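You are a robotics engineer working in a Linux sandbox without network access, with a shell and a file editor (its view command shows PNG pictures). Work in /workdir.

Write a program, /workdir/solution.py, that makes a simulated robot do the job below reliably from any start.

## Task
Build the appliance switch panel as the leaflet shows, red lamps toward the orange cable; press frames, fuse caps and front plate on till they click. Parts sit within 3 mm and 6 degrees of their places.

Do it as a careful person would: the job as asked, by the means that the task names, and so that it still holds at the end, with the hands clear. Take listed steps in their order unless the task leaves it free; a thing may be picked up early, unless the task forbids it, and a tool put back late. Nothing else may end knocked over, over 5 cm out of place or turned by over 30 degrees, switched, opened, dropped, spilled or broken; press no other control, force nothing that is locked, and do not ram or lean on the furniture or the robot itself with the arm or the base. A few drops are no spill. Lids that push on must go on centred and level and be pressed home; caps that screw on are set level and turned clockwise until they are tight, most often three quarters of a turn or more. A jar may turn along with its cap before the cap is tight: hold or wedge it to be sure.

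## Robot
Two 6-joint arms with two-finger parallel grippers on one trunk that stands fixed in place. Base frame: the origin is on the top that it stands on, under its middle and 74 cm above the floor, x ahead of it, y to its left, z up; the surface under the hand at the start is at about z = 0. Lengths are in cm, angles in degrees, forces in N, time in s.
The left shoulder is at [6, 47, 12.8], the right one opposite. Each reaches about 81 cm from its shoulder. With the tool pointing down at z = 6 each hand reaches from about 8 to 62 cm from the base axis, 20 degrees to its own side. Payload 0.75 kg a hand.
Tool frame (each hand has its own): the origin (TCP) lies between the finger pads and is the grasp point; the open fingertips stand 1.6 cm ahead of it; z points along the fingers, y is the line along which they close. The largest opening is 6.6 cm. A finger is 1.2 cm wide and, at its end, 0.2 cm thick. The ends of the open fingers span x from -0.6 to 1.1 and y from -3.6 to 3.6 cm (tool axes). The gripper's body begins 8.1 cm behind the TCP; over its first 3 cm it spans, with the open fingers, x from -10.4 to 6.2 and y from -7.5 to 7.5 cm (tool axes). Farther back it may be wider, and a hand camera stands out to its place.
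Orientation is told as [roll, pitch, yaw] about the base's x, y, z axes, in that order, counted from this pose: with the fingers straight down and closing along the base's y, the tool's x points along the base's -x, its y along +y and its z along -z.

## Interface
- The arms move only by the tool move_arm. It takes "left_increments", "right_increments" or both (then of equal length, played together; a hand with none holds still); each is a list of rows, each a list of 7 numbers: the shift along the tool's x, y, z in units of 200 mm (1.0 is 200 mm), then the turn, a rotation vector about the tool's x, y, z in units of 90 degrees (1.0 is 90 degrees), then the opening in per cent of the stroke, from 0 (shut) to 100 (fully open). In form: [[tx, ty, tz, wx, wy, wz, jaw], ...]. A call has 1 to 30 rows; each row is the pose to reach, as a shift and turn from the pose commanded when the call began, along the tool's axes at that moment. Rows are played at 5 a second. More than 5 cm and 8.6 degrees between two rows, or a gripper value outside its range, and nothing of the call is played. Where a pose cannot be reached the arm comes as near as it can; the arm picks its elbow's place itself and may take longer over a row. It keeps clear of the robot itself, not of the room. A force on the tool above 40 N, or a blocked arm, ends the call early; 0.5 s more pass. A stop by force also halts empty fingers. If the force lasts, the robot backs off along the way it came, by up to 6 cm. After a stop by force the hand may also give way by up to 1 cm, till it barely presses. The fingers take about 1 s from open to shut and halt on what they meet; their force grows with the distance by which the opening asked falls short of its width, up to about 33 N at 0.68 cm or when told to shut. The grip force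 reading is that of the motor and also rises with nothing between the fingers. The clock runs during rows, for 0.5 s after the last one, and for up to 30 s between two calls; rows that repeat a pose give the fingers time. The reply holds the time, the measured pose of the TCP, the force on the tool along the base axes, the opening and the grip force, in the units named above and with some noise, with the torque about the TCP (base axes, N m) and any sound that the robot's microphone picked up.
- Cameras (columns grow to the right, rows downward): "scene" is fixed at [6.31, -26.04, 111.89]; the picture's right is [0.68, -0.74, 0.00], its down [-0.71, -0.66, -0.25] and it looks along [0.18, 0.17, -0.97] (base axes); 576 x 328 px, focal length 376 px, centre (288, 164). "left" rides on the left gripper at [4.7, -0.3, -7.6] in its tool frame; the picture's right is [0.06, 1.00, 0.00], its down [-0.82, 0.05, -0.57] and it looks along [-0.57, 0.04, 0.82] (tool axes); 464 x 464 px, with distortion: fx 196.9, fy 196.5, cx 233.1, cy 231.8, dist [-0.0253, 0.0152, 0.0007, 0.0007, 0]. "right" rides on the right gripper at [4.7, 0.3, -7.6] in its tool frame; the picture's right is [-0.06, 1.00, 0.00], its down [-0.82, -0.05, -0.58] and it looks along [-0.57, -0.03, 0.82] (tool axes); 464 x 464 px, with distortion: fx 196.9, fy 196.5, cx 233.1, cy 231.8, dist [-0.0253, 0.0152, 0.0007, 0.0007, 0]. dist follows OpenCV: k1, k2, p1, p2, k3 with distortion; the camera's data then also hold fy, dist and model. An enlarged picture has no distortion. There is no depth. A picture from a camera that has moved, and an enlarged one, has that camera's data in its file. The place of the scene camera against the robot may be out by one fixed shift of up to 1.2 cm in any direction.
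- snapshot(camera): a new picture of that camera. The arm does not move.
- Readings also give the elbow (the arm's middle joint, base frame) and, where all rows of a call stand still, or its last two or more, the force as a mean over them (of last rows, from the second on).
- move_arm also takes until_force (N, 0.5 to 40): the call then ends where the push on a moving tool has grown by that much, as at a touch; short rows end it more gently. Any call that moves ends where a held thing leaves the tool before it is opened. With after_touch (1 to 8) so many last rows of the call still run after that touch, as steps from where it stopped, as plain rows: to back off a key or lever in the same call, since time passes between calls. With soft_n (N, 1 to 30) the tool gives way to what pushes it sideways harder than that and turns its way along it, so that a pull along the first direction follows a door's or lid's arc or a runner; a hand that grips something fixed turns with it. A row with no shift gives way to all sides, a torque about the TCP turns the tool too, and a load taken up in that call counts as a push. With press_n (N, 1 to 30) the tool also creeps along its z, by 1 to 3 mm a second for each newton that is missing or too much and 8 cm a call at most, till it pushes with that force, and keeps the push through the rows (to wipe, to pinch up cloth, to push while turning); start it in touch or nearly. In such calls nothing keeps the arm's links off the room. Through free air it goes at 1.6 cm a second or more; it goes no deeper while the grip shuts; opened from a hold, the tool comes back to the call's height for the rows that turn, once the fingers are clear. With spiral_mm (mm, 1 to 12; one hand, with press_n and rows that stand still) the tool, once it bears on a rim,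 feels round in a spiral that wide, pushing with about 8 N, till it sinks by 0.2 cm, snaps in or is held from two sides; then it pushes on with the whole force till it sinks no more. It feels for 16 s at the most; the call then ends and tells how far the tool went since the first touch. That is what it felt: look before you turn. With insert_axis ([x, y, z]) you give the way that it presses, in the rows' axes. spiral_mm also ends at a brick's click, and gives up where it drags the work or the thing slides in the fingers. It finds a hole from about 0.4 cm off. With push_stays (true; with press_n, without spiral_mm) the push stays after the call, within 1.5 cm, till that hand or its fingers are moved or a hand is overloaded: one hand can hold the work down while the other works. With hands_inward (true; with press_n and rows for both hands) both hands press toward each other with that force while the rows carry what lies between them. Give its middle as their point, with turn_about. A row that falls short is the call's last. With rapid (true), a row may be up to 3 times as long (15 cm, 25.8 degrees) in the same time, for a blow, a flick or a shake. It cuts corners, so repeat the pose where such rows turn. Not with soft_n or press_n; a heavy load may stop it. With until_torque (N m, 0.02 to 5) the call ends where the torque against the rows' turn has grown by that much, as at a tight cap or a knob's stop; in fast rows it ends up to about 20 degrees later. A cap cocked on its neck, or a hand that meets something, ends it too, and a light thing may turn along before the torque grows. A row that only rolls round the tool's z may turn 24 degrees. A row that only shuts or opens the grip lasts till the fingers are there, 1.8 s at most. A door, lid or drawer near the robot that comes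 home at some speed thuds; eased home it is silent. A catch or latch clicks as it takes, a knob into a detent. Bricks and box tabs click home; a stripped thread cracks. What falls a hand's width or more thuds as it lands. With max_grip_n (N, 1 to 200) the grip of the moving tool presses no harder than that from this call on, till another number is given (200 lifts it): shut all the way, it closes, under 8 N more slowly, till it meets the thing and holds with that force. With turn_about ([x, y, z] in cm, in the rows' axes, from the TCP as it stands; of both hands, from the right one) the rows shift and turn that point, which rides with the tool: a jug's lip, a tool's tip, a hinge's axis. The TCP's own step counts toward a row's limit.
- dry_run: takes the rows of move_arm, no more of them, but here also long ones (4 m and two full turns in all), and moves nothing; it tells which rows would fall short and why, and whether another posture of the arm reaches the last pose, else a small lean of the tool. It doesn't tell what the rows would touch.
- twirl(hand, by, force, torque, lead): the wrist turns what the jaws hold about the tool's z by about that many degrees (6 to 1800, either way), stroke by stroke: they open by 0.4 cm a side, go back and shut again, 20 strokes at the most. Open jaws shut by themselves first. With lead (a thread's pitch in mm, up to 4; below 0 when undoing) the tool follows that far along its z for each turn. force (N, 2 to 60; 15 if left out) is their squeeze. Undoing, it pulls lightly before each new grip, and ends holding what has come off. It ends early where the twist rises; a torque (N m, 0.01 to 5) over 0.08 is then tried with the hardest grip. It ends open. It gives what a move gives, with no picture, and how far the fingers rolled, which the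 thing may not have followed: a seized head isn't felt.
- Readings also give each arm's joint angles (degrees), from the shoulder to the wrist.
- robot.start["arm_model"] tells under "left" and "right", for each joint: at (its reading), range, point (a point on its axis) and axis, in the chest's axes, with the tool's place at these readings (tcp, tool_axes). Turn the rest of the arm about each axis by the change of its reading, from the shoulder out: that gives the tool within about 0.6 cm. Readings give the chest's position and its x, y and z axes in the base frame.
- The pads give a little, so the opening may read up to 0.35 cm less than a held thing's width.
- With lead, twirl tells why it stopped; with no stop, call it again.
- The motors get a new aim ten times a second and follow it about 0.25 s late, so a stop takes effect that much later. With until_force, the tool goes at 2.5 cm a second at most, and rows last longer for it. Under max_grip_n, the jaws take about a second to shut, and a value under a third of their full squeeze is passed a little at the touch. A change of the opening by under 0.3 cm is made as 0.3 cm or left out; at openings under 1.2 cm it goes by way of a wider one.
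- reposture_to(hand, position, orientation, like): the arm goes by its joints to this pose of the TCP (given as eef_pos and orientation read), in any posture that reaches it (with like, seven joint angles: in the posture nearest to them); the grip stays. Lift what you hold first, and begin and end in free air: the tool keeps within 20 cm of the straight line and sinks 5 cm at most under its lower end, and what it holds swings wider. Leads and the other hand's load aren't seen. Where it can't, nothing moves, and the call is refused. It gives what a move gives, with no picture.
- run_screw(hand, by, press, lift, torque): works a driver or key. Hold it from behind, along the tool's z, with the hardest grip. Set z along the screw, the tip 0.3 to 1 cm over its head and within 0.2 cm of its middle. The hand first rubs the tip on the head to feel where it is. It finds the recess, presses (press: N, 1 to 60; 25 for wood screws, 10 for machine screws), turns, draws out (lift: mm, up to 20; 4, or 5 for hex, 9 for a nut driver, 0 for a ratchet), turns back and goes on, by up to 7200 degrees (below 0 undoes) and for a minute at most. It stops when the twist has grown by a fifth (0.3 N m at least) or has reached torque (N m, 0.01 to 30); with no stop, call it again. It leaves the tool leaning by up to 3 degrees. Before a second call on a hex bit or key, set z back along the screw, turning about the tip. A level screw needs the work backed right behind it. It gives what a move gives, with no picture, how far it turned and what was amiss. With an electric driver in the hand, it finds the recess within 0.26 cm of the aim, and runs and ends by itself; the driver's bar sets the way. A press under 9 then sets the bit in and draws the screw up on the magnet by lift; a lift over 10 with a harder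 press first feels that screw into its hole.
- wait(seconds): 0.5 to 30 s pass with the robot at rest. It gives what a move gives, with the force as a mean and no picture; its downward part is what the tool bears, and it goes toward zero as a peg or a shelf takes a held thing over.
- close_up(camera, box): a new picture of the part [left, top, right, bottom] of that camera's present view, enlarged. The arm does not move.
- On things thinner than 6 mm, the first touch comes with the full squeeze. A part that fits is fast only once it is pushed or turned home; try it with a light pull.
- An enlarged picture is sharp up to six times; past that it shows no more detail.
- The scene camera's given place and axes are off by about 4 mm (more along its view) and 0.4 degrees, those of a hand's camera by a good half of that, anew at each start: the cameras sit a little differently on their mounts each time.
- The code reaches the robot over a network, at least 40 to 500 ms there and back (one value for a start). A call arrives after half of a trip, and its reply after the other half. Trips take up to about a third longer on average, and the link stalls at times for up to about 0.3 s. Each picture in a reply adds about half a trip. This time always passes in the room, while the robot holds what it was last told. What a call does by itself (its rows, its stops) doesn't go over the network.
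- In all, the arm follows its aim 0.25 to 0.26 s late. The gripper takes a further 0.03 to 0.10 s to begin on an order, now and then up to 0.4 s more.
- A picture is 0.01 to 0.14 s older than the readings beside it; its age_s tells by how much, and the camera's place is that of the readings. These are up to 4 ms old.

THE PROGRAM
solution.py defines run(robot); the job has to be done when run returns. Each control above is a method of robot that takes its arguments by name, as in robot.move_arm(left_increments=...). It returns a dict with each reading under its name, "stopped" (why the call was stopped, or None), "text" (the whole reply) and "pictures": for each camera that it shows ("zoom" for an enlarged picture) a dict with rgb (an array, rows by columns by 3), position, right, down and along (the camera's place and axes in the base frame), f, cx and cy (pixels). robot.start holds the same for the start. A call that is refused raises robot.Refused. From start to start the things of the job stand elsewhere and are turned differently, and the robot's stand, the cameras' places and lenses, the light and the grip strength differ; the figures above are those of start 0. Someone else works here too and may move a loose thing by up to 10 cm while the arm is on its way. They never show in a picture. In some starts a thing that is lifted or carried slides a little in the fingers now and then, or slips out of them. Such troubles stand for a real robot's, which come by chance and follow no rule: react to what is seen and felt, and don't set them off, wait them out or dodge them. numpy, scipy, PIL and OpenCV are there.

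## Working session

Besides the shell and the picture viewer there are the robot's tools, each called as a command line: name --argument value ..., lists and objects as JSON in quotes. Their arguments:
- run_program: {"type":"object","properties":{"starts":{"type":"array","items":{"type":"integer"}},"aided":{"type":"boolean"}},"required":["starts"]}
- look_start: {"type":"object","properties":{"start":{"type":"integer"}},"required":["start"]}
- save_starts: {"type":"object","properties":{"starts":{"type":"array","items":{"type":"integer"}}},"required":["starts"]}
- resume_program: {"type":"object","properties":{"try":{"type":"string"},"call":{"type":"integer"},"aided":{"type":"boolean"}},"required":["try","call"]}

Start 0 reads:
time: 0.0
left_eef_pos: [28.83, 0.5, 23.11]
left_orientation: [0.9, 0.4, -0.3]
left_contact_force: [0.0, 1.6, -0.8]
left_wrist_torque: [-0.02, 0.02, 0.0]
left_opening: 6.59
left_grasp_force: 0.0
left_joint angles: [63.8, 43.1, 0.0, 22.5, 0.0, 115.5, 63.5]
left_elbow: [17.0, 24.69, 30.6]
right_eef_pos: [29.37, -35.59, 27.05]
right_orientation: [-0.1, 0.6, 0.1]
right_contact_force: [-0.7, 1.2, 0.3]
right_wrist_torque: [0.02, 0.0, 0.01]
right_opening: 6.59
right_grasp_force: 0.0
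right_joint angles: [25.8, -17.9, 0.0, 100.5, 0.2, 98.0, 25.7]
right_elbow: [2.79, -48.51, 43.2]
chest position: [0.0, 0.01, 12.8]
chest axes: [[1.0, 0.0, 0.0], [0.0, 1.0, 0.0], [0.0, 0.0, 1.0]]
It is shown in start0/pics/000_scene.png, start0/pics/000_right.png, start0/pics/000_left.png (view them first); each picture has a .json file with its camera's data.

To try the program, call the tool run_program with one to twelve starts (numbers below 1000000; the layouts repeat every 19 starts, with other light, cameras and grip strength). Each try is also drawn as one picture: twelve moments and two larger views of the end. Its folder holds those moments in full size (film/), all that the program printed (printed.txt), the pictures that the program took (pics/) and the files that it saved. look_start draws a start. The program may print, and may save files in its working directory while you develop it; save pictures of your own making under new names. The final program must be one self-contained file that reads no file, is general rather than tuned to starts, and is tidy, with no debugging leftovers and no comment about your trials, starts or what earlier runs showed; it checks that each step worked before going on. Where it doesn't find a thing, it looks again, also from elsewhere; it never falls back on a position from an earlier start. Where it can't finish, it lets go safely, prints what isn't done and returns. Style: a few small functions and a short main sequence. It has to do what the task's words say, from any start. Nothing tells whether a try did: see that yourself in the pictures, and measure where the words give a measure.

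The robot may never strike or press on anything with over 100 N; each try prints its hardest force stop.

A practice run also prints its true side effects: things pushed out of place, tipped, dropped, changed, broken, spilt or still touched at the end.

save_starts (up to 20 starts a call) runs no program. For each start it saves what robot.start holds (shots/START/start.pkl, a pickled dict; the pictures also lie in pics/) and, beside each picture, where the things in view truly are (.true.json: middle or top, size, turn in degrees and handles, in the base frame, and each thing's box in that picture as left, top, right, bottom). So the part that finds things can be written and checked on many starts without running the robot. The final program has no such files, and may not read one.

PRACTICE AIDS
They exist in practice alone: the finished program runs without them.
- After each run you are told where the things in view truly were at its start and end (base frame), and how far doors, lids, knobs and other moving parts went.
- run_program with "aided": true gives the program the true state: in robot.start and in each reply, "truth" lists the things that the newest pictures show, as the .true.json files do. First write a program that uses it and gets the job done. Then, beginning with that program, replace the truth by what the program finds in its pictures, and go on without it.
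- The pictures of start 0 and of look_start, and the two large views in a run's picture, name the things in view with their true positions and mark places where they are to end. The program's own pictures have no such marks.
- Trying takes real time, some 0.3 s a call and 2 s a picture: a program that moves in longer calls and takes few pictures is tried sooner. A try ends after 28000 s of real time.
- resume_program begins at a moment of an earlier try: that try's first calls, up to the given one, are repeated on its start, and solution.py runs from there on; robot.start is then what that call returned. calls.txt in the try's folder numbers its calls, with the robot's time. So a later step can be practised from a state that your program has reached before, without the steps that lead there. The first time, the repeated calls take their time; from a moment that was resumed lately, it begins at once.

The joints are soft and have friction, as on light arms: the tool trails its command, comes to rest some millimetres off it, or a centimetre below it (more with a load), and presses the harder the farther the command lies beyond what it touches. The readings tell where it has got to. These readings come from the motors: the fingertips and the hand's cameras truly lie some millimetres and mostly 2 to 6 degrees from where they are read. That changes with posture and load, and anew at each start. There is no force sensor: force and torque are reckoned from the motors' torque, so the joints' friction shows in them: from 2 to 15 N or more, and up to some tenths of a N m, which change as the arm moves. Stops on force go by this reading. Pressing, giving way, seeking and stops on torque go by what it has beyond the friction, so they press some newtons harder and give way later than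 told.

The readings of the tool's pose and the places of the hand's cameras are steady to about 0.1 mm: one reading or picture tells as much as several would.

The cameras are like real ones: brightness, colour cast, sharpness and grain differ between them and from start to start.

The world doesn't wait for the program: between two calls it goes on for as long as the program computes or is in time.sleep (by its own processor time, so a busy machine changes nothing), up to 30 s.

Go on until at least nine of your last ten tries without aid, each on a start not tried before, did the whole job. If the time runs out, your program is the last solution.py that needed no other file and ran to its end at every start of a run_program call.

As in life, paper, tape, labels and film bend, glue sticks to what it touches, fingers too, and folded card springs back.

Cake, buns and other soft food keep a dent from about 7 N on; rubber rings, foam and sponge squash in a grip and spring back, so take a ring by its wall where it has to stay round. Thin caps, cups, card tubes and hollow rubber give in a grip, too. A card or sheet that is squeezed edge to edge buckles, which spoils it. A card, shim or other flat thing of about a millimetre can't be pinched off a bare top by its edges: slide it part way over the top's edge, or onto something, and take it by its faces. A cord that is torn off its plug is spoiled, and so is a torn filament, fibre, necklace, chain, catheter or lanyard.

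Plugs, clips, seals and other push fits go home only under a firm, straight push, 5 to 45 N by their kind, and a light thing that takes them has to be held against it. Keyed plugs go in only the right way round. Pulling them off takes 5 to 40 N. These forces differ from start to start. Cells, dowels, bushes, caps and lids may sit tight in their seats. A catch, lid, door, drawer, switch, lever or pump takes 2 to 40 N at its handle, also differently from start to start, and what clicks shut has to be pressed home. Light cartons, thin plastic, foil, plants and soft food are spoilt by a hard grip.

```bash
cd /workdir; ls -laR . | head -50; cat start0/pics/*.json; nproc; free -g; python3 -c "import cv2, scipy, numpy; print(cv2.__version__, scipy.__version__, numpy.__version__)"; pip list 2>/dev/null
```

```text
.:
total 16
drwxr-xr-x  4 agent agent 4096 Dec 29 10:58 .
drwxr-xr-x 22 root  root  4096 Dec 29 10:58 ..
drwxr-xr-x  2 agent agent 4096 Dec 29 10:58 pics
drwxr-xr-x  3 agent agent 4096 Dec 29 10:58 start0

./pics:
total 8
drwxr-xr-x 2 agent agent 4096 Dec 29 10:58 .
drwxr-xr-x 4 agent agent 4096 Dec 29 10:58 ..

./start0:
total 12
drwxr-xr-x 3 agent agent 4096 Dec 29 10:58 .
drwxr-xr-x 4 agent agent 4096 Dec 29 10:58 ..
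drwxr-xr-x 2 agent agent 4096 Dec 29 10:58 pics

./start0/pics:
total 948
drwxr-xr-x 2 agent agent   4096 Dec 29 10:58 .
drwxr-xr-x 3 agent agent   4096 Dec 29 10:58 ..
-rw-r--r-- 1 agent agent    269 Jan  1  1970 000_left.json
-rw-r--r-- 1 agent agent 312863 Jan  1  1970 000_left.png
-rw-r--r-- 1 agent agent    274 Jan  1  1970 000_right.json
-rw-r--r-- 1 agent agent 290204 Jan  1  1970 000_right.png
-rw-r--r-- 1 agent agent    195 Jan  1  1970 000_scene.json
-rw-r--r-- 1 agent agent 342239 Jan  1  1970 000_scene.png
{"position": [24.18, 0.1, 30.75], "right": [-0.0545, 0.9983, 0.0171], "down": [0.8216, 0.0351, 0.569], "along": [0.5675, 0.0451, -0.8221], "f": 196.9, "cx": 233.1, "cy": 231.8, "fy": 196.5, "dist": [-0.0253, 0.0152, 0.0007, 0.0007, 0], "model": "radial", "age_s": 0.03}{"position": [24.8, -35.42, 34.66], "right": [0.0592, 0.9983, -0.002], "down": [0.8227, -0.0477, 0.5664], "along": [0.5654, -0.0352, -0.8241], "f": 196.9, "cx": 233.1, "cy": 231.8, "fy": 196.5, "dist": [-0.0253, 0.0152, 0.0007, 0.0007, 0], "model": "radial", "age_s": 0.027}{"position": [6.31, -26.04, 111.89], "right": [0.6776, -0.7354, 0.0], "down": [-0.7126, -0.6566, -0.2472], "along": [0.1818, 0.1675, -0.969], "f": 375.5, "cx": 288.0, "cy": 164.0, "age_s": 0.033}2
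               total        used        free      shared  buff/cache   available
Mem:               3           0           3           0           0           3
Swap:              0           0           0
4.12.0 1.16.1 2.3.5
```

View /workdir/start0/pics/000_scene.png

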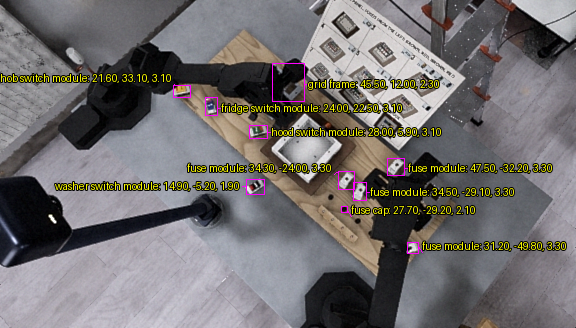

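View /workdir/start0/pics/000_left.png

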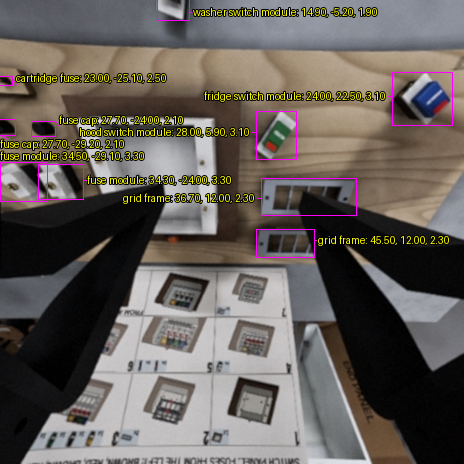

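View /workdir/start0/pics/000_right.png

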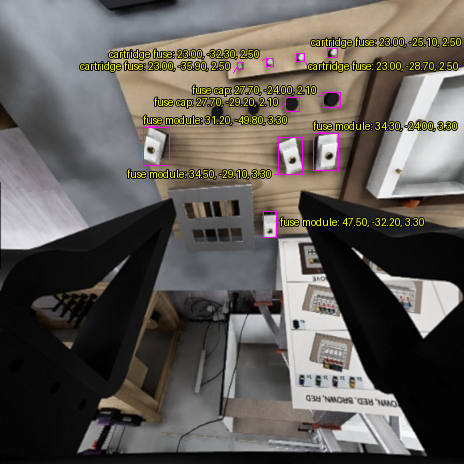

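save_starts --starts '[0,1,2,3,4,5,6,7,8,9,10,11,12,13,14,15,16,17,18]'

```text
shots/0: start.pkl, pics/000_scene.true.json, pics/000_right.true.json, pics/000_left.true.json
shots/1: start.pkl, pics/000_scene.true.json, pics/000_right.true.json, pics/000_left.true.json
shots/2: start.pkl, pics/000_scene.true.json, pics/000_right.true.json, pics/000_left.true.json
shots/3: start.pkl, pics/000_scene.true.json, pics/000_right.true.json, pics/000_left.true.json
shots/4: start.pkl, pics/000_scene.true.json, pics/000_right.true.json, pics/000_left.true.json
shots/5: start.pkl, pics/000_scene.true.json, pics/000_right.true.json, pics/000_left.true.json
shots/6: start.pkl, pics/000_scene.true.json, pics/000_right.true.json, pics/000_left.true.json
shots/7: start.pkl, pics/000_scene.true.json, pics/000_right.true.json, pics/000_left.true.json
shots/8: start.pkl, pics/000_scene.true.json, pics/000_right.true.json, pics/000_left.true.json
shots/9: start.pkl, pics/000_scene.true.json, pics/000_right.true.json, pics/000_left.true.json
shots/10: start.pkl, pics/000_scene.true.json, pics/000_right.true.json, pics/000_left.true.json
shots/11: start.pkl, pics/000_scene.true.json, pics/000_right.true.json, pics/000_left.true.json
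shots/12: start.pkl, pics/000_scene.true.json, pics/000_right.true.json, pics/000_left.true.json
shots/13: start.pkl, pics/000_scene.true.json, pics/000_right.true.json, pics/000_left.true.json
shots/14: start.pkl, pics/000_scene.true.json, pics/000_right.true.json, pics/000_left.true.json
shots/15: start.pkl, pics/000_scene.true.json, pics/000_right.true.json, pics/000_left.true.json
shots/16: start.pkl, pics/000_scene.true.json, pics/000_right.true.json, pics/000_left.true.json
shots/17: start.pkl, pics/000_scene.true.json, pics/000_right.true.json, pics/000_left.true.json
shots/18: start.pkl, pics/000_scene.true.json, pics/000_right.true.json, pics/000_left.true.json
```

look_start --start 1

```text
time: 0.0
left_eef_pos: [34.46, 7.41, 23.13]
left_orientation: [0.8, 0.5, -0.4]
left_contact_force: [-0.3, 0.1, 0.3]
left_wrist_torque: [-0.04, 0.0, 0.0]
left_opening: 6.6
left_grasp_force: 0.1
left_joint angles: [54.3, 29.4, 0.0, 46.9, 0.0, 104.6, 53.9]
left_elbow: [17.58, 30.8, 35.99]
right_eef_pos: [39.68, -27.79, 23.27]
right_orientation: [-0.4, 0.7, 0.2]
right_contact_force: [-0.5, 0.0, 0.2]
right_wrist_torque: [-0.02, 0.0, -0.01]
right_opening: 6.6
right_grasp_force: 0.1
right_joint angles: [29.7, 6.1, 0.0, 81.6, 0.1, 93.2, 29.5]
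right_elbow: [13.91, -42.51, 42.0]
chest position: [0.02, 0.02, 12.81]
chest axes: [[1.0, -0.0002, 0.0], [0.0002, 1.0, 0.0], [0.0, 0.0, 1.0]]
pictures: runs/002_start1/pics/000_scene.png, runs/002_start1/pics/000_right.png, runs/002_start1/pics/000_left.png
```

```bash
cd /workdir; ls -R shots/0 runs; cat shots/0/pics/000_scene.true.json; echo; cat shots/0/pics/000_right.true.json; echo;  cat shots/0/pics/000_left.true.json; python3 -c "
import pickle
s=pickle.load(open('shots/0/start.pkl','rb'))
for k,v in s.items():
    if k=='pictures':
        for c,p in v.items(): print(c,{a:(b if a!='rgb' else b.shape) for a,b in p.items()})
    else: print(k,repr(v))
"
```

```text
runs:
002_start1

runs/002_start1:
pics

runs/002_start1/pics:
000_left.json
000_left.png
000_right.json
000_right.png
000_scene.json
000_scene.png

shots/0:
pics
start.pkl

shots/0/pics:
000_left.json
000_left.png
000_left.true.json
000_right.json
000_right.png
000_right.true.json
000_scene.json
000_scene.png
000_scene.true.json
{"time_s": 0.0, "things": [{"name": "fridge switch module", "centre": [24.0, 22.5, 3.1], "size": [2.5, 5.0, 3.7], "yaw": -33.0, "tilt": 0, "foot_top_z": [1.2, 4.9], "box": [205, 97, 217, 115]}, {"name": "fuse module", "centre": [34.3, -24.0, 3.3], "size": [2.5, 5.0, 4.1], "yaw": -86.0, "tilt": 0, "foot_top_z": [1.2, 5.3], "box": [338, 171, 354, 189]}, {"name": "cartridge fuse", "centre": [23.0, -25.1, 2.5], "size": [0.6, 0.6, 2.5], "yaw": -90.0, "tilt": 0, "foot_top_z": [1.2, 3.7]}, {"name": "hood switch module", "centre": [28.0, 5.9, 3.1], "size": [2.5, 5.0, 3.7], "yaw": -122.0, "tilt": 0, "foot_top_z": [1.2, 4.9], "box": [249, 125, 267, 138]}, {"name": "fuse module", "centre": [31.2, -49.8, 3.3], "size": [2.5, 5.0, 4.1], "yaw": -121.0, "tilt": 0, "foot_top_z": [1.2, 5.3], "box":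 [407, 242, 418, 253]}, {"name": "cartridge fuse", "centre": [23.0, -32.3, 2.5], "size": [0.6, 0.6, 2.5], "yaw": -90.0, "tilt": 0, "foot_top_z": [1.2, 3.7]}, {"name": "washer switch module", "centre": [14.9, -5.2, 1.9], "size": [2.5, 5.0, 3.7], "yaw": 76.0, "tilt": 0, "foot_top_z": [0.0, 3.7], "box": [246, 179, 264, 194]}, {"name": "fuse module", "centre": [34.5, -29.1, 3.3], "size": [2.5, 5.0, 4.1], "yaw": -72.0, "tilt": 0, "foot_top_z": [1.2, 5.3], "box": [353, 182, 366, 200]}, {"name": "cartridge fuse", "centre": [23.0, -28.7, 2.5], "size": [0.6, 0.6, 2.5], "yaw": -90.0, "tilt": 0, "foot_top_z": [1.2, 3.7]}, {"name": "hob switch module", "centre": [21.6, 33.1, 3.1], "size": [2.5, 5.0, 3.7], "yaw": 55.0, "tilt": 0, "foot_top_z": [1.2, 4.9], "box": [173, 85, 190, 97]}, {"name": "fuse module", "centre": [47.5, -32.2, 3.3], "size": [2.5, 5.0, 4.1], "yaw": 90.0, "tilt": 0, "foot_top_z": [1.2, 5.3], "box": [387, 158, 404, 175]}, {"name": "cartridge fuse", "centre": [23.0, -35.9, 2.5], "size": [0.6, 0.6, 2.5], "yaw": -90.0, "tilt": 0, "foot_top_z": [1.2, 3.7]}, {"name": "grid frame", "centre": [45.5, 12.0, 2.3], "size": [13.4, 5.7, 0.6], "yaw": -90.0, "tilt": 0, "foot_top_z": [2.0, 2.6], "box": [272, 63, 304, 101]}, {"name": "grid frame", "centre": [36.7, 12.0, 2.3], "size": [13.4, 5.7, 0.6], "yaw": -90.0, "tilt": 0, "foot_top_z": [2.0, 2.6]}, {"name": "fuse cap", "centre": [27.7, -24.0, 2.1], "size": [1.6, 1.6, 1.7], "yaw": -90.0, "tilt": 0, "foot_top_z": [1.2, 2.9]}, {"name": "fuse cap", "centre": [27.7, -29.2, 2.1], "size": [1.6, 1.6, 1.7], "yaw": -90.0, "tilt": 0, "foot_top_z": [1.2, 2.9], "box": [341, 206, 347, 212]}]}
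{"time_s": 0.0, "things": [{"name": "fridge switch module", "centre": [24.0, 22.5, 3.1], "size": [2.5, 5.0, 3.7], "yaw": -33.0, "tilt": 0, "foot_top_z": [1.2, 4.9]}, {"name": "fuse module", "centre": [34.3, -24.0, 3.3], "size": [2.5, 5.0, 4.1], "yaw": -86.0, "tilt": 0, "foot_top_z": [1.2, 5.3], "box": [313, 133, 338, 170]}, {"name": "cartridge fuse", "centre": [23.0, -25.1, 2.5], "size": [0.6, 0.6, 2.5], "yaw": -90.0, "tilt": 0, "foot_top_z": [1.2, 3.7], "box": [327, 48, 337, 57]}, {"name": "hood switch module", "centre": [28.0, 5.9, 3.1], "size": [2.5, 5.0, 3.7], "yaw": -122.0, "tilt": 0, "foot_top_z": [1.2, 4.9]}, {"name": "fuse module", "centre": [31.2, -49.8, 3.3], "size": [2.5, 5.0, 4.1], "yaw": -121.0, "tilt": 0, "foot_top_z": [1.2, 5.3], "box": [143, 127, 169, 165]}, {"name": "cartridge fuse", "centre": [23.0, -32.3, 2.5], "size": [0.6, 0.6, 2.5], "yaw": -90.0, "tilt": 0, "foot_top_z": [1.2, 3.7], "box": [266, 58, 273, 66]}, {"name": "washer switch module", "centre": [14.9, -5.2, 1.9], "size": [2.5, 5.0, 3.7], "yaw": 76.0, "tilt": 0, "foot_top_z": [0.0, 3.7]}, {"name": "fuse module", "centre": [34.5, -29.1, 3.3], "size": [2.5, 5.0, 4.1], "yaw": -72.0, "tilt": 0, "foot_top_z": [1.2, 5.3], "box": [278, 137, 302, 174]}, {"name": "cartridge fuse", "centre": [23.0, -28.7, 2.5], "size": [0.6, 0.6, 2.5], "yaw": -90.0, "tilt": 0, "foot_top_z": [1.2, 3.7], "box": [296, 53, 304, 61]}, {"name": "hob switch module", "centre": [21.6, 33.1, 3.1], "size": [2.5, 5.0, 3.7], "yaw": 55.0, "tilt": 0, "foot_top_z": [1.2, 4.9]}, {"name": "fuse module", "centre": [47.5, -32.2, 3.3], "size": [2.5, 5.0, 4.1], "yaw": 90.0, "tilt": 0, "foot_top_z": [1.2, 5.3], "box": [263, 211, 276, 237]}, {"name": "cartridge fuse", "centre": [23.0, -35.9, 2.5], "size": [0.6, 0.6, 2.5], "yaw": -90.0, "tilt":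 0, "foot_top_z": [1.2, 3.7], "box": [237, 62, 243, 69]}, {"name": "grid frame", "centre": [45.5, 12.0, 2.3], "size": [13.4, 5.7, 0.6], "yaw": -90.0, "tilt": 0, "foot_top_z": [2.0, 2.6]}, {"name": "grid frame", "centre": [36.7, 12.0, 2.3], "size": [13.4, 5.7, 0.6], "yaw": -90.0, "tilt": 0, "foot_top_z": [2.0, 2.6]}, {"name": "fuse cap", "centre": [27.7, -24.0, 2.1], "size": [1.6, 1.6, 1.7], "yaw": -90.0, "tilt": 0, "foot_top_z": [1.2, 2.9], "box": [323, 92, 340, 107]}, {"name": "fuse cap", "centre": [27.7, -29.2, 2.1], "size": [1.6, 1.6, 1.7], "yaw": -90.0, "tilt": 0, "foot_top_z": [1.2, 2.9], "box": [285, 97, 299, 111]}]}
{"time_s": 0.0, "things": [{"name": "fridge switch module", "centre": [24.0, 22.5, 3.1], "size": [2.5, 5.0, 3.7], "yaw": -33.0, "tilt": 0, "foot_top_z": [1.2, 4.9], "box": [392, 72, 452, 125]}, {"name": "fuse module", "centre": [34.3, -24.0, 3.3], "size": [2.5, 5.0, 4.1], "yaw": -86.0, "tilt": 0, "foot_top_z": [1.2, 5.3], "box": [38, 164, 83, 199]}, {"name": "cartridge fuse", "centre": [23.0, -25.1, 2.5], "size": [0.6, 0.6, 2.5], "yaw": -90.0, "tilt": 0, "foot_top_z": [1.2, 3.7], "box": [-3, 76, 12, 85]}, {"name": "hood switch module", "centre": [28.0, 5.9, 3.1], "size": [2.5, 5.0, 3.7], "yaw": -122.0, "tilt": 0, "foot_top_z": [1.2, 4.9], "box": [256, 111, 296, 159]}, {"name": "fuse module", "centre": [31.2, -49.8, 3.3], "size": [2.5, 5.0, 4.1], "yaw": -121.0, "tilt": 0, "foot_top_z": [1.2, 5.3]}, {"name": "cartridge fuse", "centre": [23.0, -32.3, 2.5], "size": [0.6, 0.6, 2.5], "yaw": -90.0, "tilt": 0, "foot_top_z": [1.2, 3.7]}, {"name": "washer switch module", "centre": [14.9, -5.2, 1.9], "size": [2.5, 5.0, 3.7], "yaw": 76.0, "tilt": 0, "foot_top_z": [0.0, 3.7], "box": [157, -1, 189, 20]}, {"name": "fuse module", "centre": [34.5, -29.1, 3.3], "size":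 [2.5, 5.0, 4.1], "yaw": -72.0, "tilt": 0, "foot_top_z": [1.2, 5.3], "box": [0, 162, 47, 201]}, {"name": "cartridge fuse", "centre": [23.0, -28.7, 2.5], "size": [0.6, 0.6, 2.5], "yaw": -90.0, "tilt": 0, "foot_top_z": [1.2, 3.7]}, {"name": "hob switch module", "centre": [21.6, 33.1, 3.1], "size": [2.5, 5.0, 3.7], "yaw": 55.0, "tilt": 0, "foot_top_z": [1.2, 4.9]}, {"name": "fuse module", "centre": [47.5, -32.2, 3.3], "size": [2.5, 5.0, 4.1], "yaw": 90.0, "tilt": 0, "foot_top_z": [1.2, 5.3]}, {"name": "cartridge fuse", "centre": [23.0, -35.9, 2.5], "size": [0.6, 0.6, 2.5], "yaw": -90.0, "tilt": 0, "foot_top_z": [1.2, 3.7]}, {"name": "grid frame", "centre": [45.5, 12.0, 2.3], "size": [13.4, 5.7, 0.6], "yaw": -90.0, "tilt": 0, "foot_top_z": [2.0, 2.6], "box": [256, 229, 314, 257]}, {"name": "grid frame", "centre": [36.7, 12.0, 2.3], "size": [13.4, 5.7, 0.6], "yaw": -90.0, "tilt": 0, "foot_top_z": [2.0, 2.6], "box": [261, 178, 356, 215]}, {"name": "fuse cap", "centre": [27.7, -24.0, 2.1], "size": [1.6, 1.6, 1.7], "yaw": -90.0, "tilt": 0, "foot_top_z": [1.2, 2.9], "box": [31, 121, 55, 136]}, {"name": "fuse cap", "centre": [27.7, -29.2, 2.1], "size": [1.6, 1.6, 1.7], "yaw": -90.0, "tilt": 0, "foot_top_z": [1.2, 2.9], "box": [-1, 119, 15, 135]}]}stopped None
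text 'time: 0.0\nleft_eef_pos: [28.83, 0.5, 23.11]\nleft_orientation: [0.9, 0.4, -0.3]\nleft_contact_force: [0.0, 1.6, -0.8]\nleft_wrist_torque: [-0.02, 0.02, 0.0]\nleft_opening: 6.59\nleft_grasp_force: 0.0\nleft_joint angles: [63.8, 43.1, 0.0, 22.5, 0.0, 115.5, 63.5]\nleft_elbow: [17.0, 24.69, 30.6]\nright_eef_pos: [29.37, -35.59, 27.05]\nright_orientation: [-0.1, 0.6, 0.1]\nright_contact_force: [-0.7, 1.2, 0.3]\nright_wrist_torque: [0.02, 0.0, 0.01]\nright_opening: 6.59\nright_grasp_force: 0.0\nright_joint angles: [25.8, -17.9, 0.0, 100.5, 0.2, 98.0, 25.7]\nright_elbow: [2.79, -48.51, 43.2]\nchest position: [0.0, 0.01, 12.8]\nchest axes: [[1.0, 0.0, 0.0], [0.0, 1.0, 0.0], [0.0, 0.0, 1.0]]'
time 0.0
left_eef_pos [28.83, 0.5, 23.11]
left_orientation [0.9, 0.4, -0.3]
left_contact_force [0.0, 1.6, -0.8]
left_wrist_torque [-0.02, 0.02, 0.0]
left_opening 6.59
left_grasp_force 0.0
left_joint angles [63.8, 43.1, 0.0, 22.5, 0.0, 115.5, 63.5]
left_elbow [17.0, 24.69, 30.6]
right_eef_pos [29.37, -35.59, 27.05]
right_orientation [-0.1, 0.6, 0.1]
right_contact_force [-0.7, 1.2, 0.3]
right_wrist_torque [0.02, 0.0, 0.01]
right_opening 6.59
right_grasp_force 0.0
right_joint angles [25.8, -17.9, 0.0, 100.5, 0.2, 98.0, 25.7]
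right_elbow [2.79, -48.51, 43.2]
chest position [0.0, 0.01, 12.8]
chest axes [[1.0, 0.0, 0.0], [0.0, 1.0, 0.0], [0.0, 0.0, 1.0]]
scene {'position': array([  6.31, -26.04, 111.89]), 'right': array([ 0.6776, -0.7354,  0.    ]), 'down': array([-0.7126, -0.6566, -0.2472]), 'along': array([ 0.1818,  0.1675, -0.969 ]), 'f': 375.5, 'cx': 288.0, 'cy': 164.0, 'age_s': 0.033, 'rgb': (328, 576, 3)}
right {'position': array([ 24.8 , -35.42,  34.66]), 'right': array([ 0.0592,  0.9983, -0.002 ]), 'down': array([ 0.8227, -0.0477,  0.5664]), 'along': array([ 0.5654, -0.0352, -0.8241]), 'f': 196.9, 'cx': 233.1, 'cy': 231.8, 'fy': 196.5, 'dist': array([-0.0253,  0.0152,  0.0007,  0.0007,  0.    ]), 'model': 'radial', 'age_s': 0.027, 'rgb': (464, 464, 3)}
left {'position': array([24.18,  0.1 , 30.75]), 'right': array([-0.0545,  0.9983,  0.0171]), 'down': array([0.8216, 0.0351, 0.569 ]), 'along': array([ 0.5675,  0.0451, -0.8221]), 'f': 196.9, 'cx': 233.1, 'cy': 231.8, 'fy': 196.5, 'dist': array([-0.0253,  0.0152,  0.0007,  0.0007,  0.    ]), 'model': 'radial', 'age_s': 0.03, 'rgb': (464, 464, 3)}
arm_model {'left': {'at': [63.84, 43.09, 0.0, 22.46, 0.02, 115.5, 63.53], 'range': [[-175.0, 175.0], [-104.0, 70.0], [0.0, 0.0], [2.0, 178.0], [-175.0, 175.0], [-105.0, 126.0], [-175.0, 175.0]], 'point': [[6.0, 47.0, -4.8], [6.0, 47.0, 0.0], [6.0, 47.0, 0.0], [16.95, 24.7, 17.84], [24.98, 8.36, 26.12], [29.0, 0.19, 30.26], [28.91, 0.36, 19.78]], 'axis': [[0.0, 0.0, -1.0], [0.8975, 0.4409, 0.0], [0.0, 0.0, 0.0], [0.8975, 0.4409, 0.0], [-0.4014, 0.8171, -0.4138], [0.8976, 0.4408, -0.0004], [0.0084, -0.0163, 0.9998]], 'slides': [False, False, False, False, False, False, False], 'tcp': [28.84, 0.51, 10.29], 'tool_axes': [[-1.0, 0.0047, 0.0077], [0.0048, 0.9999, 0.0162], [-0.0076, 0.0163, -0.9998]]}, 'right':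 {'at': [25.82, -17.88, 0.0, 100.52, 0.21, 97.96, 25.73], 'range': [[-175.0, 175.0], [-104.0, 70.0], [0.0, 0.0], [2.0, 178.0], [-175.0, 175.0], [-105.0, 126.0], [-175.0, 175.0]], 'point': [[6.0, -47.0, -4.8], [6.0, -47.0, 0.0], [6.0, -47.0, 0.0], [2.81, -48.54, 30.38], [20.66, -39.91, 32.95], [29.59, -35.59, 34.23], [29.48, -35.6, 23.76]], 'axis': [[0.0, 0.0, 1.0], [-0.4355, 0.9002, 0.0], [0.0, 0.0, 0.0], [-0.4355, 0.9002, 0.0], [0.8928, 0.4319, 0.1282], [-0.4359, 0.9, 0.0036], [-0.0109, -0.0012, -0.9999]], 'slides': [False, False, False, False, False, False, False], 'tcp': [29.38, -35.61, 14.26], 'tool_axes': [[-0.9999, -0.0012, 0.0101], [-0.0013, 1.0, -0.0012], [-0.0101, -0.0012, -0.9999]]}}
```

View /workdir/runs/002_start1/pics/000_scene.png

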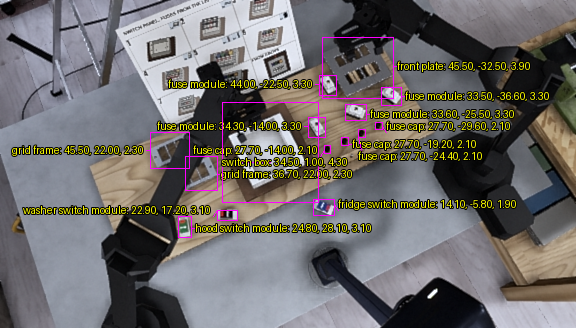

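```bash
cd /workdir; python3 -c "
import json,glob,pickle
for s in range(19):
    seen={}
    for c in ['scene','left','right']:
        for t in json.load(open(f'shots/{s}/pics/000_{c}.true.json'))['things']:
            seen[(t['name'],tuple(t['centre']))]=t
    st=pickle.load(open(f'shots/{s}/start.pkl','rb'))
    print('== start',s,st['left_eef_pos'],st['right_eef_pos'],st['pictures']['scene']['position'],st['pictures']['scene']['f'],st['pictures']['left']['f'],st['pictures']['right']['f'], st['arm_model']['left']['point'][0], st['chest position'])
    for k in sorted(seen):
        t=seen[k]; print('   ',t['name'],t['centre'],t['size'],t['yaw'],t['tilt'],t['foot_top_z'],{a:b for a,b in t.items() if a not in ('name','centre','size','yaw','tilt','foot_top_z','box')} or '')
" > truth_all.txt; head -150 truth_all.txt; grep == truth_all.txt
```

```text
== start 0 [28.83, 0.5, 23.11] [29.37, -35.59, 27.05] [  6.31 -26.04 111.89] 375.5 196.9 196.9 [6.0, 47.0, -4.8] [0.0, 0.01, 12.8]
    cartridge fuse [23.0, -35.9, 2.5] [0.6, 0.6, 2.5] -90.0 0 [1.2, 3.7] 
    cartridge fuse [23.0, -32.3, 2.5] [0.6, 0.6, 2.5] -90.0 0 [1.2, 3.7] 
    cartridge fuse [23.0, -28.7, 2.5] [0.6, 0.6, 2.5] -90.0 0 [1.2, 3.7] 
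    cartridge fuse [23.0, -25.1, 2.5] [0.6, 0.6, 2.5] -90.0 0 [1.2, 3.7] 
    fridge switch module [24.0, 22.5, 3.1] [2.5, 5.0, 3.7] -33.0 0 [1.2, 4.9] 
    fuse cap [27.7, -29.2, 2.1] [1.6, 1.6, 1.7] -90.0 0 [1.2, 2.9] 
    fuse cap [27.7, -24.0, 2.1] [1.6, 1.6, 1.7] -90.0 0 [1.2, 2.9] 
    fuse module [31.2, -49.8, 3.3] [2.5, 5.0, 4.1] -121.0 0 [1.2, 5.3] 
    fuse module [34.3, -24.0, 3.3] [2.5, 5.0, 4.1] -86.0 0 [1.2, 5.3] 
    fuse module [34.5, -29.1, 3.3] [2.5, 5.0, 4.1] -72.0 0 [1.2, 5.3] 
    fuse module [47.5, -32.2, 3.3] [2.5, 5.0, 4.1] 90.0 0 [1.2, 5.3] 
    grid frame [36.7, 12.0, 2.3] [13.4, 5.7, 0.6] -90.0 0 [2.0, 2.6] 
    grid frame [45.5, 12.0, 2.3] [13.4, 5.7, 0.6] -90.0 0 [2.0, 2.6] 
    hob switch module [21.6, 33.1, 3.1] [2.5, 5.0, 3.7] 55.0 0 [1.2, 4.9] 
    hood switch module [28.0, 5.9, 3.1] [2.5, 5.0, 3.7] -122.0 0 [1.2, 4.9] 
    washer switch module [14.9, -5.2, 1.9] [2.5, 5.0, 3.7] 76.0 0 [0.0, 3.7] 
== start 1 [34.46, 7.41, 23.13] [39.68, -27.79, 23.27] [ -1.51  12.6  115.49] 448.5 196.9 196.9 [6.0, 47.0, -4.8] [0.02, 0.02, 12.81]
    cartridge fuse [23.0, -15.1, 2.5] [0.6, 0.6, 2.5] -90.0 0 [1.2, 3.7] 
    fridge switch module [14.1, -5.8, 1.9] [2.5, 5.0, 3.7] 131.0 0 [0.0, 3.7] 
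    front plate [45.5, -32.5, 3.9] [14.6, 14.6, 1.3] -90.0 0 [3.2, 4.5] 
    fuse cap [27.7, -29.6, 2.1] [1.6, 1.6, 1.7] -90.0 0 [1.2, 2.9] 
    fuse cap [27.7, -24.4, 2.1] [1.6, 1.6, 1.7] -90.0 0 [1.2, 2.9] 
    fuse cap [27.7, -19.2, 2.1] [1.6, 1.6, 1.7] -90.0 0 [1.2, 2.9] 
    fuse cap [27.7, -14.0, 2.1] [1.6, 1.6, 1.7] -90.0 0 [1.2, 2.9] 
    fuse module [33.5, -36.6, 3.3] [2.5, 5.0, 4.1] -65.0 0 [1.2, 5.3] 
    fuse module [33.6, -25.5, 3.3] [2.5, 5.0, 4.1] -49.0 0 [1.2, 5.3] 
    fuse module [34.3, -14.0, 3.3] [2.5, 5.0, 4.1] -86.0 0 [1.2, 5.3] 
    fuse module [44.0, -22.5, 3.3] [2.5, 5.0, 4.1] 93.0 0 [1.2, 5.3] 
    grid frame [36.7, 22.0, 2.3] [13.4, 5.7, 0.6] -90.0 0 [2.0, 2.6] 
    grid frame [45.5, 22.0, 2.3] [13.4, 5.7, 0.6] -90.0 0 [2.0, 2.6] 
    hood switch module [24.8, 28.1, 3.1] [2.5, 5.0, 3.7] -105.0 0 [1.2, 4.9] 
    switch box [34.5, 1.0, 4.3] [21.0, 21.0, 6.3] -90.0 0 [1.2, 7.5] 
    washer switch module [22.9, 17.2, 3.1] [2.5, 5.0, 3.7] -27.0 0 [1.2, 4.9] 
== start 2 [34.34, 7.98, 23.19] [31.63, -15.55, 23.23] [  4.76 -91.62  43.57] 450.6 196.9 196.9 [6.0, 47.0, -4.8] [-0.0, 0.01, 12.79]
    cartridge fuse [23.0, -25.9, 2.5] [0.6, 0.6, 2.5] -90.0 0 [1.2, 3.7] 
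    cartridge fuse [23.0, -22.3, 2.5] [0.6, 0.6, 2.5] -90.0 0 [1.2, 3.7] 
    cartridge fuse [23.0, -18.7, 2.5] [0.6, 0.6, 2.5] -90.0 0 [1.2, 3.7] 
    cartridge fuse [23.0, -15.1, 2.5] [0.6, 0.6, 2.5] -90.0 0 [1.2, 3.7] 
    fridge switch module [16.4, 15.3, 1.9] [2.5, 5.0, 3.7] 75.0 0 [0.0, 3.7] 
    fuse cap [27.7, -24.4, 2.1] [1.6, 1.6, 1.7] -90.0 0 [1.2, 2.9] 
    fuse cap [27.7, -19.2, 2.1] [1.6, 1.6, 1.7] -90.0 0 [1.2, 2.9] 
    fuse cap [27.7, -14.0, 2.1] [1.6, 1.6, 1.7] -90.0 0 [1.2, 2.9] 
    fuse module [30.6, -39.3, 3.3] [2.5, 5.0, 4.1] 77.0 0 [1.2, 5.3] 
    fuse module [34.7, -32.3, 3.3] [2.5, 5.0, 4.1] -171.0 0 [1.2, 5.3] 
    fuse module [37.1, -22.0, 3.3] [2.5, 5.0, 4.1] 102.0 0 [1.2, 5.3] 
    fuse module [45.9, -21.7, 3.3] [2.5, 5.0, 4.1] 72.0 0 [1.2, 5.3] 
    grid frame [36.7, 22.0, 2.3] [13.4, 5.7, 0.6] -90.0 0 [2.0, 2.6] 
    grid frame [45.5, 22.0, 2.3] [13.4, 5.7, 0.6] -90.0 0 [2.0, 2.6] 
    hob switch module [27.5, 22.8, 3.1] [2.5, 5.0, 3.7] -77.0 0 [1.2, 4.9] 
    washer switch module [26.9, 36.7, 3.1] [2.5, 5.0, 3.7] -77.0 0 [1.2, 4.9] 
== start 3 [34.27, 8.12, 23.14] [31.75, -15.43, 28.29] [-35.95 -64.2   54.57] 450.6 196.9 196.9 [6.0, 47.0, -4.8] [0.01, -0.01, 12.8]
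    cartridge fuse [23.0, -25.9, 2.5] [0.6, 0.6, 2.5] -90.0 0 [1.2, 3.7] 
    cartridge fuse [23.0, -22.3, 2.5] [0.6, 0.6, 2.5] -90.0 0 [1.2, 3.7] 
    cartridge fuse [23.0, -18.7, 2.5] [0.6, 0.6, 2.5] -90.0 0 [1.2, 3.7] 
    cartridge fuse [23.0, -15.1, 2.5] [0.6, 0.6, 2.5] -90.0 0 [1.2, 3.7] 
    fridge switch module [20.2, 12.9, 3.1] [2.5, 5.0, 3.7] 158.0 0 [1.2, 4.9] 
    fuse cap [27.7, -19.2, 2.1] [1.6, 1.6, 1.7] -90.0 0 [1.2, 2.9] 
    fuse cap [27.7, -14.0, 2.1] [1.6, 1.6, 1.7] -90.0 0 [1.2, 2.9] 
    fuse module [31.1, -40.3, 3.3] [2.5, 5.0, 4.1] 50.0 0 [1.2, 5.3] 
    fuse module [32.3, -30.2, 3.3] [2.5, 5.0, 4.1] 15.0 0 [1.2, 5.3] 
    fuse module [34.3, -14.0, 3.3] [2.5, 5.0, 4.1] -86.0 0 [1.2, 5.3] 
    fuse module [36.2, -19.6, 3.3] [2.5, 5.0, 4.1] -113.0 0 [1.2, 5.3] 
    grid frame [36.7, 22.0, 2.3] [13.4, 5.7, 0.6] -90.0 0 [2.0, 2.6] 
    grid frame [45.5, 22.0, 2.3] [13.4, 5.7, 0.6] -90.0 0 [2.0, 2.6] 
    hob switch module [24.7, 19.0, 3.1] [2.5, 5.0, 3.7] 82.0 0 [1.2, 4.9] 
    hood switch module [20.5, 28.4, 3.1] [2.5, 5.0, 3.7] 91.0 0 [1.2, 4.9] 
    washer switch module [13.7, 6.0, 1.9] [2.5, 5.0, 3.7] -71.0 0 [0.0, 3.7] 
== start 4 [30.7, 17.51, 23.33] [32.3, -14.27, 23.32] [  0.5   19.63 105.71] 341.8 196.9 196.9 [6.0, 47.0, -4.8] [0.01, 0.02, 12.82]
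    cartridge fuse [23.0, -20.9, 2.5] [0.6, 0.6, 2.5] -90.0 0 [1.2, 3.7] 
    cartridge fuse [23.0, -17.3, 2.5] [0.6, 0.6, 2.5] -90.0 0 [1.2, 3.7] 
    cartridge fuse [23.0, -13.7, 2.5] [0.6, 0.6, 2.5] -90.0 0 [1.2, 3.7] 
    cartridge fuse [23.0, -10.1, 2.5] [0.6, 0.6, 2.5] -90.0 0 [1.2, 3.7] 
    fridge switch module [17.2, 25.3, 2.4] [2.5, 5.0, 3.7] -63.0 21 [-0.2, 5.0] 
    fuse cap [27.7, -14.2, 2.1] [1.6, 1.6, 1.7] -90.0 0 [1.2, 2.9] 
    fuse cap [27.7, -9.0, 2.1] [1.6, 1.6, 1.7] -90.0 0 [1.2, 2.9] 
    fuse module [32.2, -24.0, 3.3] [2.5, 5.0, 4.1] 170.0 0 [1.2, 5.3] 
    fuse module [32.5, -34.4, 3.3] [2.5, 5.0, 4.1] 145.0 0 [1.2, 5.3] 
    fuse module [34.3, -9.0, 3.3] [2.5, 5.0, 4.1] -86.0 0 [1.2, 5.3] 
    fuse module [35.7, -14.8, 3.3] [2.5, 5.0, 4.1] -116.0 0 [1.2, 5.3] 
    grid frame [36.7, 27.0, 2.3] [13.4, 5.7, 0.6] -90.0 0 [2.0, 2.6] 
    grid frame [45.5, 27.0, 2.3] [13.4, 5.7, 0.6] -90.0 0 [2.0, 2.6] 
    hob switch module [20.1, 33.7, 3.1] [2.5, 5.0, 3.7] -86.0 0 [1.2, 4.9] 
    hood switch module [15.5, 11.8, 1.2] [2.5, 5.0, 3.7] -156.0 86 [-0.1, 2.6] 
    washer switch module [16.3, -6.5, 1.9] [2.5, 5.0, 3.7] -62.0 0 [0.0, 3.7] 
== start 5 [32.96, 12.52, 25.41] [32.92, -12.52, 23.22] [ -7.93 -12.07 106.2 ] 413.2 196.9 196.9 [6.0, 47.0, -4.8] [0.01, -0.01, 12.82]
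    cartridge fuse [23.0, -20.9, 2.5] [0.6, 0.6, 2.5] -90.0 0 [1.2, 3.7] 
    cartridge fuse [23.0, -17.3, 2.5] [0.6, 0.6, 2.5] -90.0 0 [1.2, 3.7] 
    cartridge fuse [23.0, -13.7, 2.5] [0.6, 0.6, 2.5] -90.0 0 [1.2, 3.7] 
    cartridge fuse [23.0, -10.1, 2.5] [0.6, 0.6, 2.5] -90.0 0 [1.2, 3.7] 
    fridge switch module [16.0, 13.1, 1.9] [2.5, 5.0, 3.7] -25.0 0 [0.0, 3.7] 
    fuse cap [27.0, -7.3, 2.1] [1.6, 1.6, 1.7] -127.0 0 [1.2, 2.9] 
    fuse cap [27.7, -14.2, 2.1] [1.6, 1.6, 1.7] -90.0 0 [1.2, 2.9] 
    fuse module [32.1, -29.7, 3.3] [2.5, 5.0, 4.1] -2.0 0 [1.2, 5.3] 
    fuse module [33.9, -14.6, 3.3] [2.5, 5.0, 4.1] -89.0 0 [1.2, 5.3] 
    fuse module [34.3, -20.2, 3.3] [2.5, 5.0, 4.1] -92.0 0 [1.2, 5.3] 
    fuse module [34.3, -9.0, 3.3] [2.5, 5.0, 4.1] -86.0 0 [1.2, 5.3] 
    grid frame [36.7, 27.0, 2.3] [13.4, 5.7, 0.6] -90.0 0 [2.0, 2.6] 
    grid frame [45.5, 27.0, 2.3] [13.4, 5.7, 0.6] -90.0 0 [2.0, 2.6] 
    hob switch module [23.1, 31.4, 3.1] [2.5, 5.0, 3.7] -1.0 0 [1.2, 4.9] 
    hood switch module [15.5, 25.3, 1.9] [2.5, 5.0, 3.7] -58.0 0 [0.0, 3.7] 
    washer switch module [20.8, 16.6, 3.1] [2.5, 5.0, 3.7] 178.0 0 [1.2, 4.9] 
== start 6 [33.28, 11.56, 23.16] [31.2, -16.52, 28.86] [-38.5  -51.54  70.03] 450.6 196.9 196.9 [6.0, 47.0, -4.8] [-0.01, 0.02, 12.81]
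    cartridge fuse [23.0, -20.9, 2.5] [0.6, 0.6, 2.5] -90.0 0 [1.2, 3.7] 
    cartridge fuse [23.0, -17.3, 2.5] [0.6, 0.6, 2.5] -90.0 0 [1.2, 3.7] 
    cartridge fuse [23.0, -13.7, 2.5] [0.6, 0.6, 2.5] -90.0 0 [1.2, 3.7] 
    cartridge fuse [23.0, -10.1, 2.5] [0.6, 0.6, 2.5] -90.0 0 [1.2, 3.7] 
    fridge switch module [15.0, 14.2, 1.9] [2.5, 5.0, 3.7] 4.0 0 [0.0, 3.7] 
    fuse cap [27.7, -14.2, 2.1] [1.6, 1.6, 1.7] -90.0 0 [1.2, 2.9] 
    fuse cap [27.7, -9.0, 2.1] [1.6, 1.6, 1.7] -90.0 0 [1.2, 2.9] 
    fuse module [33.5, -29.8, 3.3] [2.5, 5.0, 4.1] 62.0 0 [1.2, 5.3] 
    fuse module [33.9, -14.6, 3.3] [2.5, 5.0, 4.1] -89.0 0 [1.2, 5.3] 
    fuse module [34.3, -20.2, 3.3] [2.5, 5.0, 4.1] -92.0 0 [1.2, 5.3] 
    fuse module [34.3, -9.0, 3.3] [2.5, 5.0, 4.1] -86.0 0 [1.2, 5.3] 
    grid frame [36.7, 27.0, 2.3] [13.4, 5.7, 0.6] -90.0 0 [2.0, 2.6] 
    grid frame [45.5, 27.0, 2.3] [13.4, 5.7, 0.6] -90.0 0 [2.0, 2.6] 
    hob switch module [15.7, 7.9, 1.2] [2.5, 5.0, 3.7] 150.0 86 [-0.1, 2.6] 
    hood switch module [26.8, 42.8, 3.1] [2.5, 5.0, 3.7] -141.0 0 [1.2, 4.9] 
    washer switch module [17.4, 26.5, 2.4] [2.5, 5.0, 3.7] 106.0 22 [-0.2, 5.1] 
== start 7 [27.3, 9.4, 28.37] [35.19, -22.42, 23.31] [  7.92 -95.94  36.82] 450.6 196.9 196.9 [6.0, 47.0, -4.8] [0.01, -0.0, 12.77]
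    cartridge fuse [23.0, -25.9, 2.5] [0.6, 0.6, 2.5] -90.0 0 [1.2, 3.7] 
    cartridge fuse [23.0, -22.3, 2.5] [0.6, 0.6, 2.5] -90.0 0 [1.2, 3.7] 
    cartridge fuse [23.0, -18.7, 2.5] [0.6, 0.6, 2.5] -90.0 0 [1.2, 3.7] 
    cartridge fuse [23.0, -15.1, 2.5] [0.6, 0.6, 2.5] -90.0 0 [1.2, 3.7] 
    fridge switch module [13.3, 6.5, 1.9] [2.5, 5.0, 3.7] 13.0 0 [0.0, 3.7] 
    fuse cap [27.7, -19.2, 2.1] [1.6, 1.6, 1.7] -90.0 0 [1.2, 2.9] 
    fuse cap [27.7, -14.0, 2.1] [1.6, 1.6, 1.7] -90.0 0 [1.2, 2.9] 
    fuse module [32.3, -35.7, 3.3] [2.5, 5.0, 4.1] -103.0 0 [1.2, 5.3] 
    fuse module [33.9, -30.8, 3.3] [2.5, 5.0, 4.1] -95.0 0 [1.2, 5.3] 
    fuse module [34.3, -25.2, 3.3] [2.5, 5.0, 4.1] -92.0 0 [1.2, 5.3] 
    fuse module [35.2, -15.5, 3.3] [2.5, 5.0, 4.1] 142.0 0 [1.2, 5.3] 
    grid frame [36.7, 22.0, 2.3] [13.4, 5.7, 0.6] -90.0 0 [2.0, 2.6] 
    grid frame [45.5, 22.0, 2.3] [13.4, 5.7, 0.6] -90.0 0 [2.0, 2.6] 
    hob switch module [21.3, 28.8, 3.1] [2.5, 5.0, 3.7] -122.0 0 [1.2, 4.9] 
    hood switch module [15.3, 20.1, 1.9] [2.5, 5.0, 3.7] -98.0 0 [0.0, 3.7] 
    washer switch module [22.0, 17.9, 3.1] [2.5, 5.0, 3.7] -65.0 0 [1.2, 4.9] 
== start 8 [27.59, 8.33, 28.01] [39.27, -26.79, 23.27] [  8.47  -6.33 109.22] 331.4 196.9 196.9 [6.0, 47.0, -4.8] [0.01, -0.0, 12.81]
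    cartridge fuse [23.0, -18.7, 2.5] [0.6, 0.6, 2.5] -90.0 0 [1.2, 3.7] 
    cartridge fuse [23.0, -15.1, 2.5] [0.6, 0.6, 2.5] -90.0 0 [1.2, 3.7] 
    fridge switch module [26.6, 30.4, 3.1] [2.5, 5.0, 3.7] -80.0 0 [1.2, 4.9] 
    fuse cap [27.7, -29.6, 2.1] [1.6, 1.6, 1.7] -90.0 0 [1.2, 2.9] 
    fuse cap [27.7, -24.4, 2.1] [1.6, 1.6, 1.7] -90.0 0 [1.2, 2.9] 
    fuse cap [27.7, -19.2, 2.1] [1.6, 1.6, 1.7] -90.0 0 [1.2, 2.9] 
    fuse cap [27.7, -14.0, 2.1] [1.6, 1.6, 1.7] -90.0 0 [1.2, 2.9] 
    fuse module [31.2, -36.6, 3.3] [2.5, 5.0, 4.1] 115.0 0 [1.2, 5.3] 
    fuse module [33.5, -18.5, 3.3] [2.5, 5.0, 4.1] -149.0 0 [1.2, 5.3] 
    fuse module [33.9, -30.8, 3.3] [2.5, 5.0, 4.1] -95.0 0 [1.2, 5.3] 
    fuse module [34.3, -25.2, 3.3] [2.5, 5.0, 4.1] -92.0 0 [1.2, 5.3] 
    grid frame [36.7, 22.0, 2.3] [13.4, 5.7, 0.6] -90.0 0 [2.0, 2.6] 
    grid frame [45.5, 22.0, 2.3] [13.4, 5.7, 0.6] -90.0 0 [2.0, 2.6] 
== start 0 [28.83, 0.5, 23.11] [29.37, -35.59, 27.05] [  6.31 -26.04 111.89] 375.5 196.9 196.9 [6.0, 47.0, -4.8] [0.0, 0.01, 12.8]
== start 1 [34.46, 7.41, 23.13] [39.68, -27.79, 23.27] [ -1.51  12.6  115.49] 448.5 196.9 196.9 [6.0, 47.0, -4.8] [0.02, 0.02, 12.81]
== start 2 [34.34, 7.98, 23.19] [31.63, -15.55, 23.23] [  4.76 -91.62  43.57] 450.6 196.9 196.9 [6.0, 47.0, -4.8] [-0.0, 0.01, 12.79]
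== start 3 [34.27, 8.12, 23.14] [31.75, -15.43, 28.29] [-35.95 -64.2   54.57] 450.6 196.9 196.9 [6.0, 47.0, -4.8] [0.01, -0.01, 12.8]
== start 4 [30.7, 17.51, 23.33] [32.3, -14.27, 23.32] [  0.5   19.63 105.71] 341.8 196.9 196.9 [6.0, 47.0, -4.8] [0.01, 0.02, 12.82]
== start 5 [32.96, 12.52, 25.41] [32.92, -12.52, 23.22] [ -7.93 -12.07 106.2 ] 413.2 196.9 196.9 [6.0, 47.0, -4.8] [0.01, -0.01, 12.82]
== start 6 [33.28, 11.56, 23.16] [31.2, -16.52, 28.86] [-38.5  -51.54  70.03] 450.6 196.9 196.9 [6.0, 47.0, -4.8] [-0.01, 0.02, 12.81]
== start 7 [27.3, 9.4, 28.37] [35.19, -22.42, 23.31] [  7.92 -95.94  36.82] 450.6 196.9 196.9 [6.0, 47.0, -4.8] [0.01, -0.0, 12.77]
== start 8 [27.59, 8.33, 28.01] [39.27, -26.79, 23.27] [  8.47  -6.33 109.22] 331.4 196.9 196.9 [6.0, 47.0, -4.8] [0.01, -0.0, 12.81]
== start 9 [34.38, 7.78, 23.11] [37.37, -23.53, 23.31] [  9.97 -92.48  46.03] 450.6 196.9 196.9 [6.0, 47.0, -4.8] [0.0, 0.01, 12.8]
== start 10 [28.82, 0.86, 23.09] [35.64, -32.41, 23.36] [-3.14 51.46 91.75] 387.5 196.9 196.9 [6.0, 47.0, -4.8] [-0.01, -0.0, 12.8]
== start 11 [39.48, 47.03, 20.3] [32.05, -37.25, 34.06] [  5.81 -95.12  60.3 ] 418.6 196.9 196.9 [6.0, 47.0, -4.8] [0.01, -0.01, 12.79]
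== start 12 [32.78, 13.16, 26.91] [32.69, -13.16, 23.22] [  8.2   -0.89 113.56] 386.2 196.9 196.9 [6.0, 47.0, -4.8] [-0.01, 0.0, 12.79]
== start 13 [27.55, 8.58, 27.56] [32.25, -14.24, 23.22] [-20.82  13.31 138.7 ] 450.6 196.9 196.9 [6.0, 47.0, -4.8] [0.0, -0.01, 12.8]
== start 14 [34.33, 8.04, 23.15] [32.13, -14.66, 23.31] [  7.68   0.7  113.5 ] 358.7 196.9 196.9 [6.0, 47.0, -4.8] [-0.0, 0.02, 12.79]
== start 15 [33.28, 11.58, 23.16] [30.89, -16.91, 23.29] [  7.78  14.74 109.49] 396.2 196.9 196.9 [6.0, 47.0, -4.8] [-0.0, -0.0, 12.8]
== start 16 [27.96, 7.06, 28.06] [35.58, -21.7, 23.29] [  1.72  11.44 109.82] 439.9 196.9 196.9 [6.0, 47.0, -4.8] [0.0, -0.01, 12.81]
== start 17 [28.79, 1.3, 23.11] [40.49, -39.78, 27.62] [ -1.66 -20.58 112.12] 397.7 196.9 196.9 [6.0, 47.0, -4.8] [-0.0, 0.0, 12.78]
== start 18 [39.59, 47.11, 20.35] [32.04, -32.4, 32.77] [ -9.48 -14.57 117.06] 444.0 196.9 196.9 [6.0, 47.0, -4.8] [-0.01, -0.0, 12.8]
```

```bash
cd /workdir; cat > solution.py <<'EOF'
import numpy as np
def run(robot):
    print(robot.start.get('truth'))
    print([m for m in dir(robot) if not m.startswith('_')])
    r=robot.close_up(camera='scene', box=[290,0,480,160]); print(r['text']); print({k:(v if k!='rgb' else v.shape) for k,v in r['pictures']['zoom'].items()})
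    r=robot.close_up(camera='scene', box=[150,20,480,300])
    r=robot.close_up(camera='left', box=[0,250,320,464])
    r=robot.close_up(camera='left', box=[240,90,380,270])
    r=robot.close_up(camera='right', box=[130,30,360,260])
    r=robot.close_up(camera='right', box=[270,230,464,430])
    print(r['text'])
EOF
```

```text
(no output)
```

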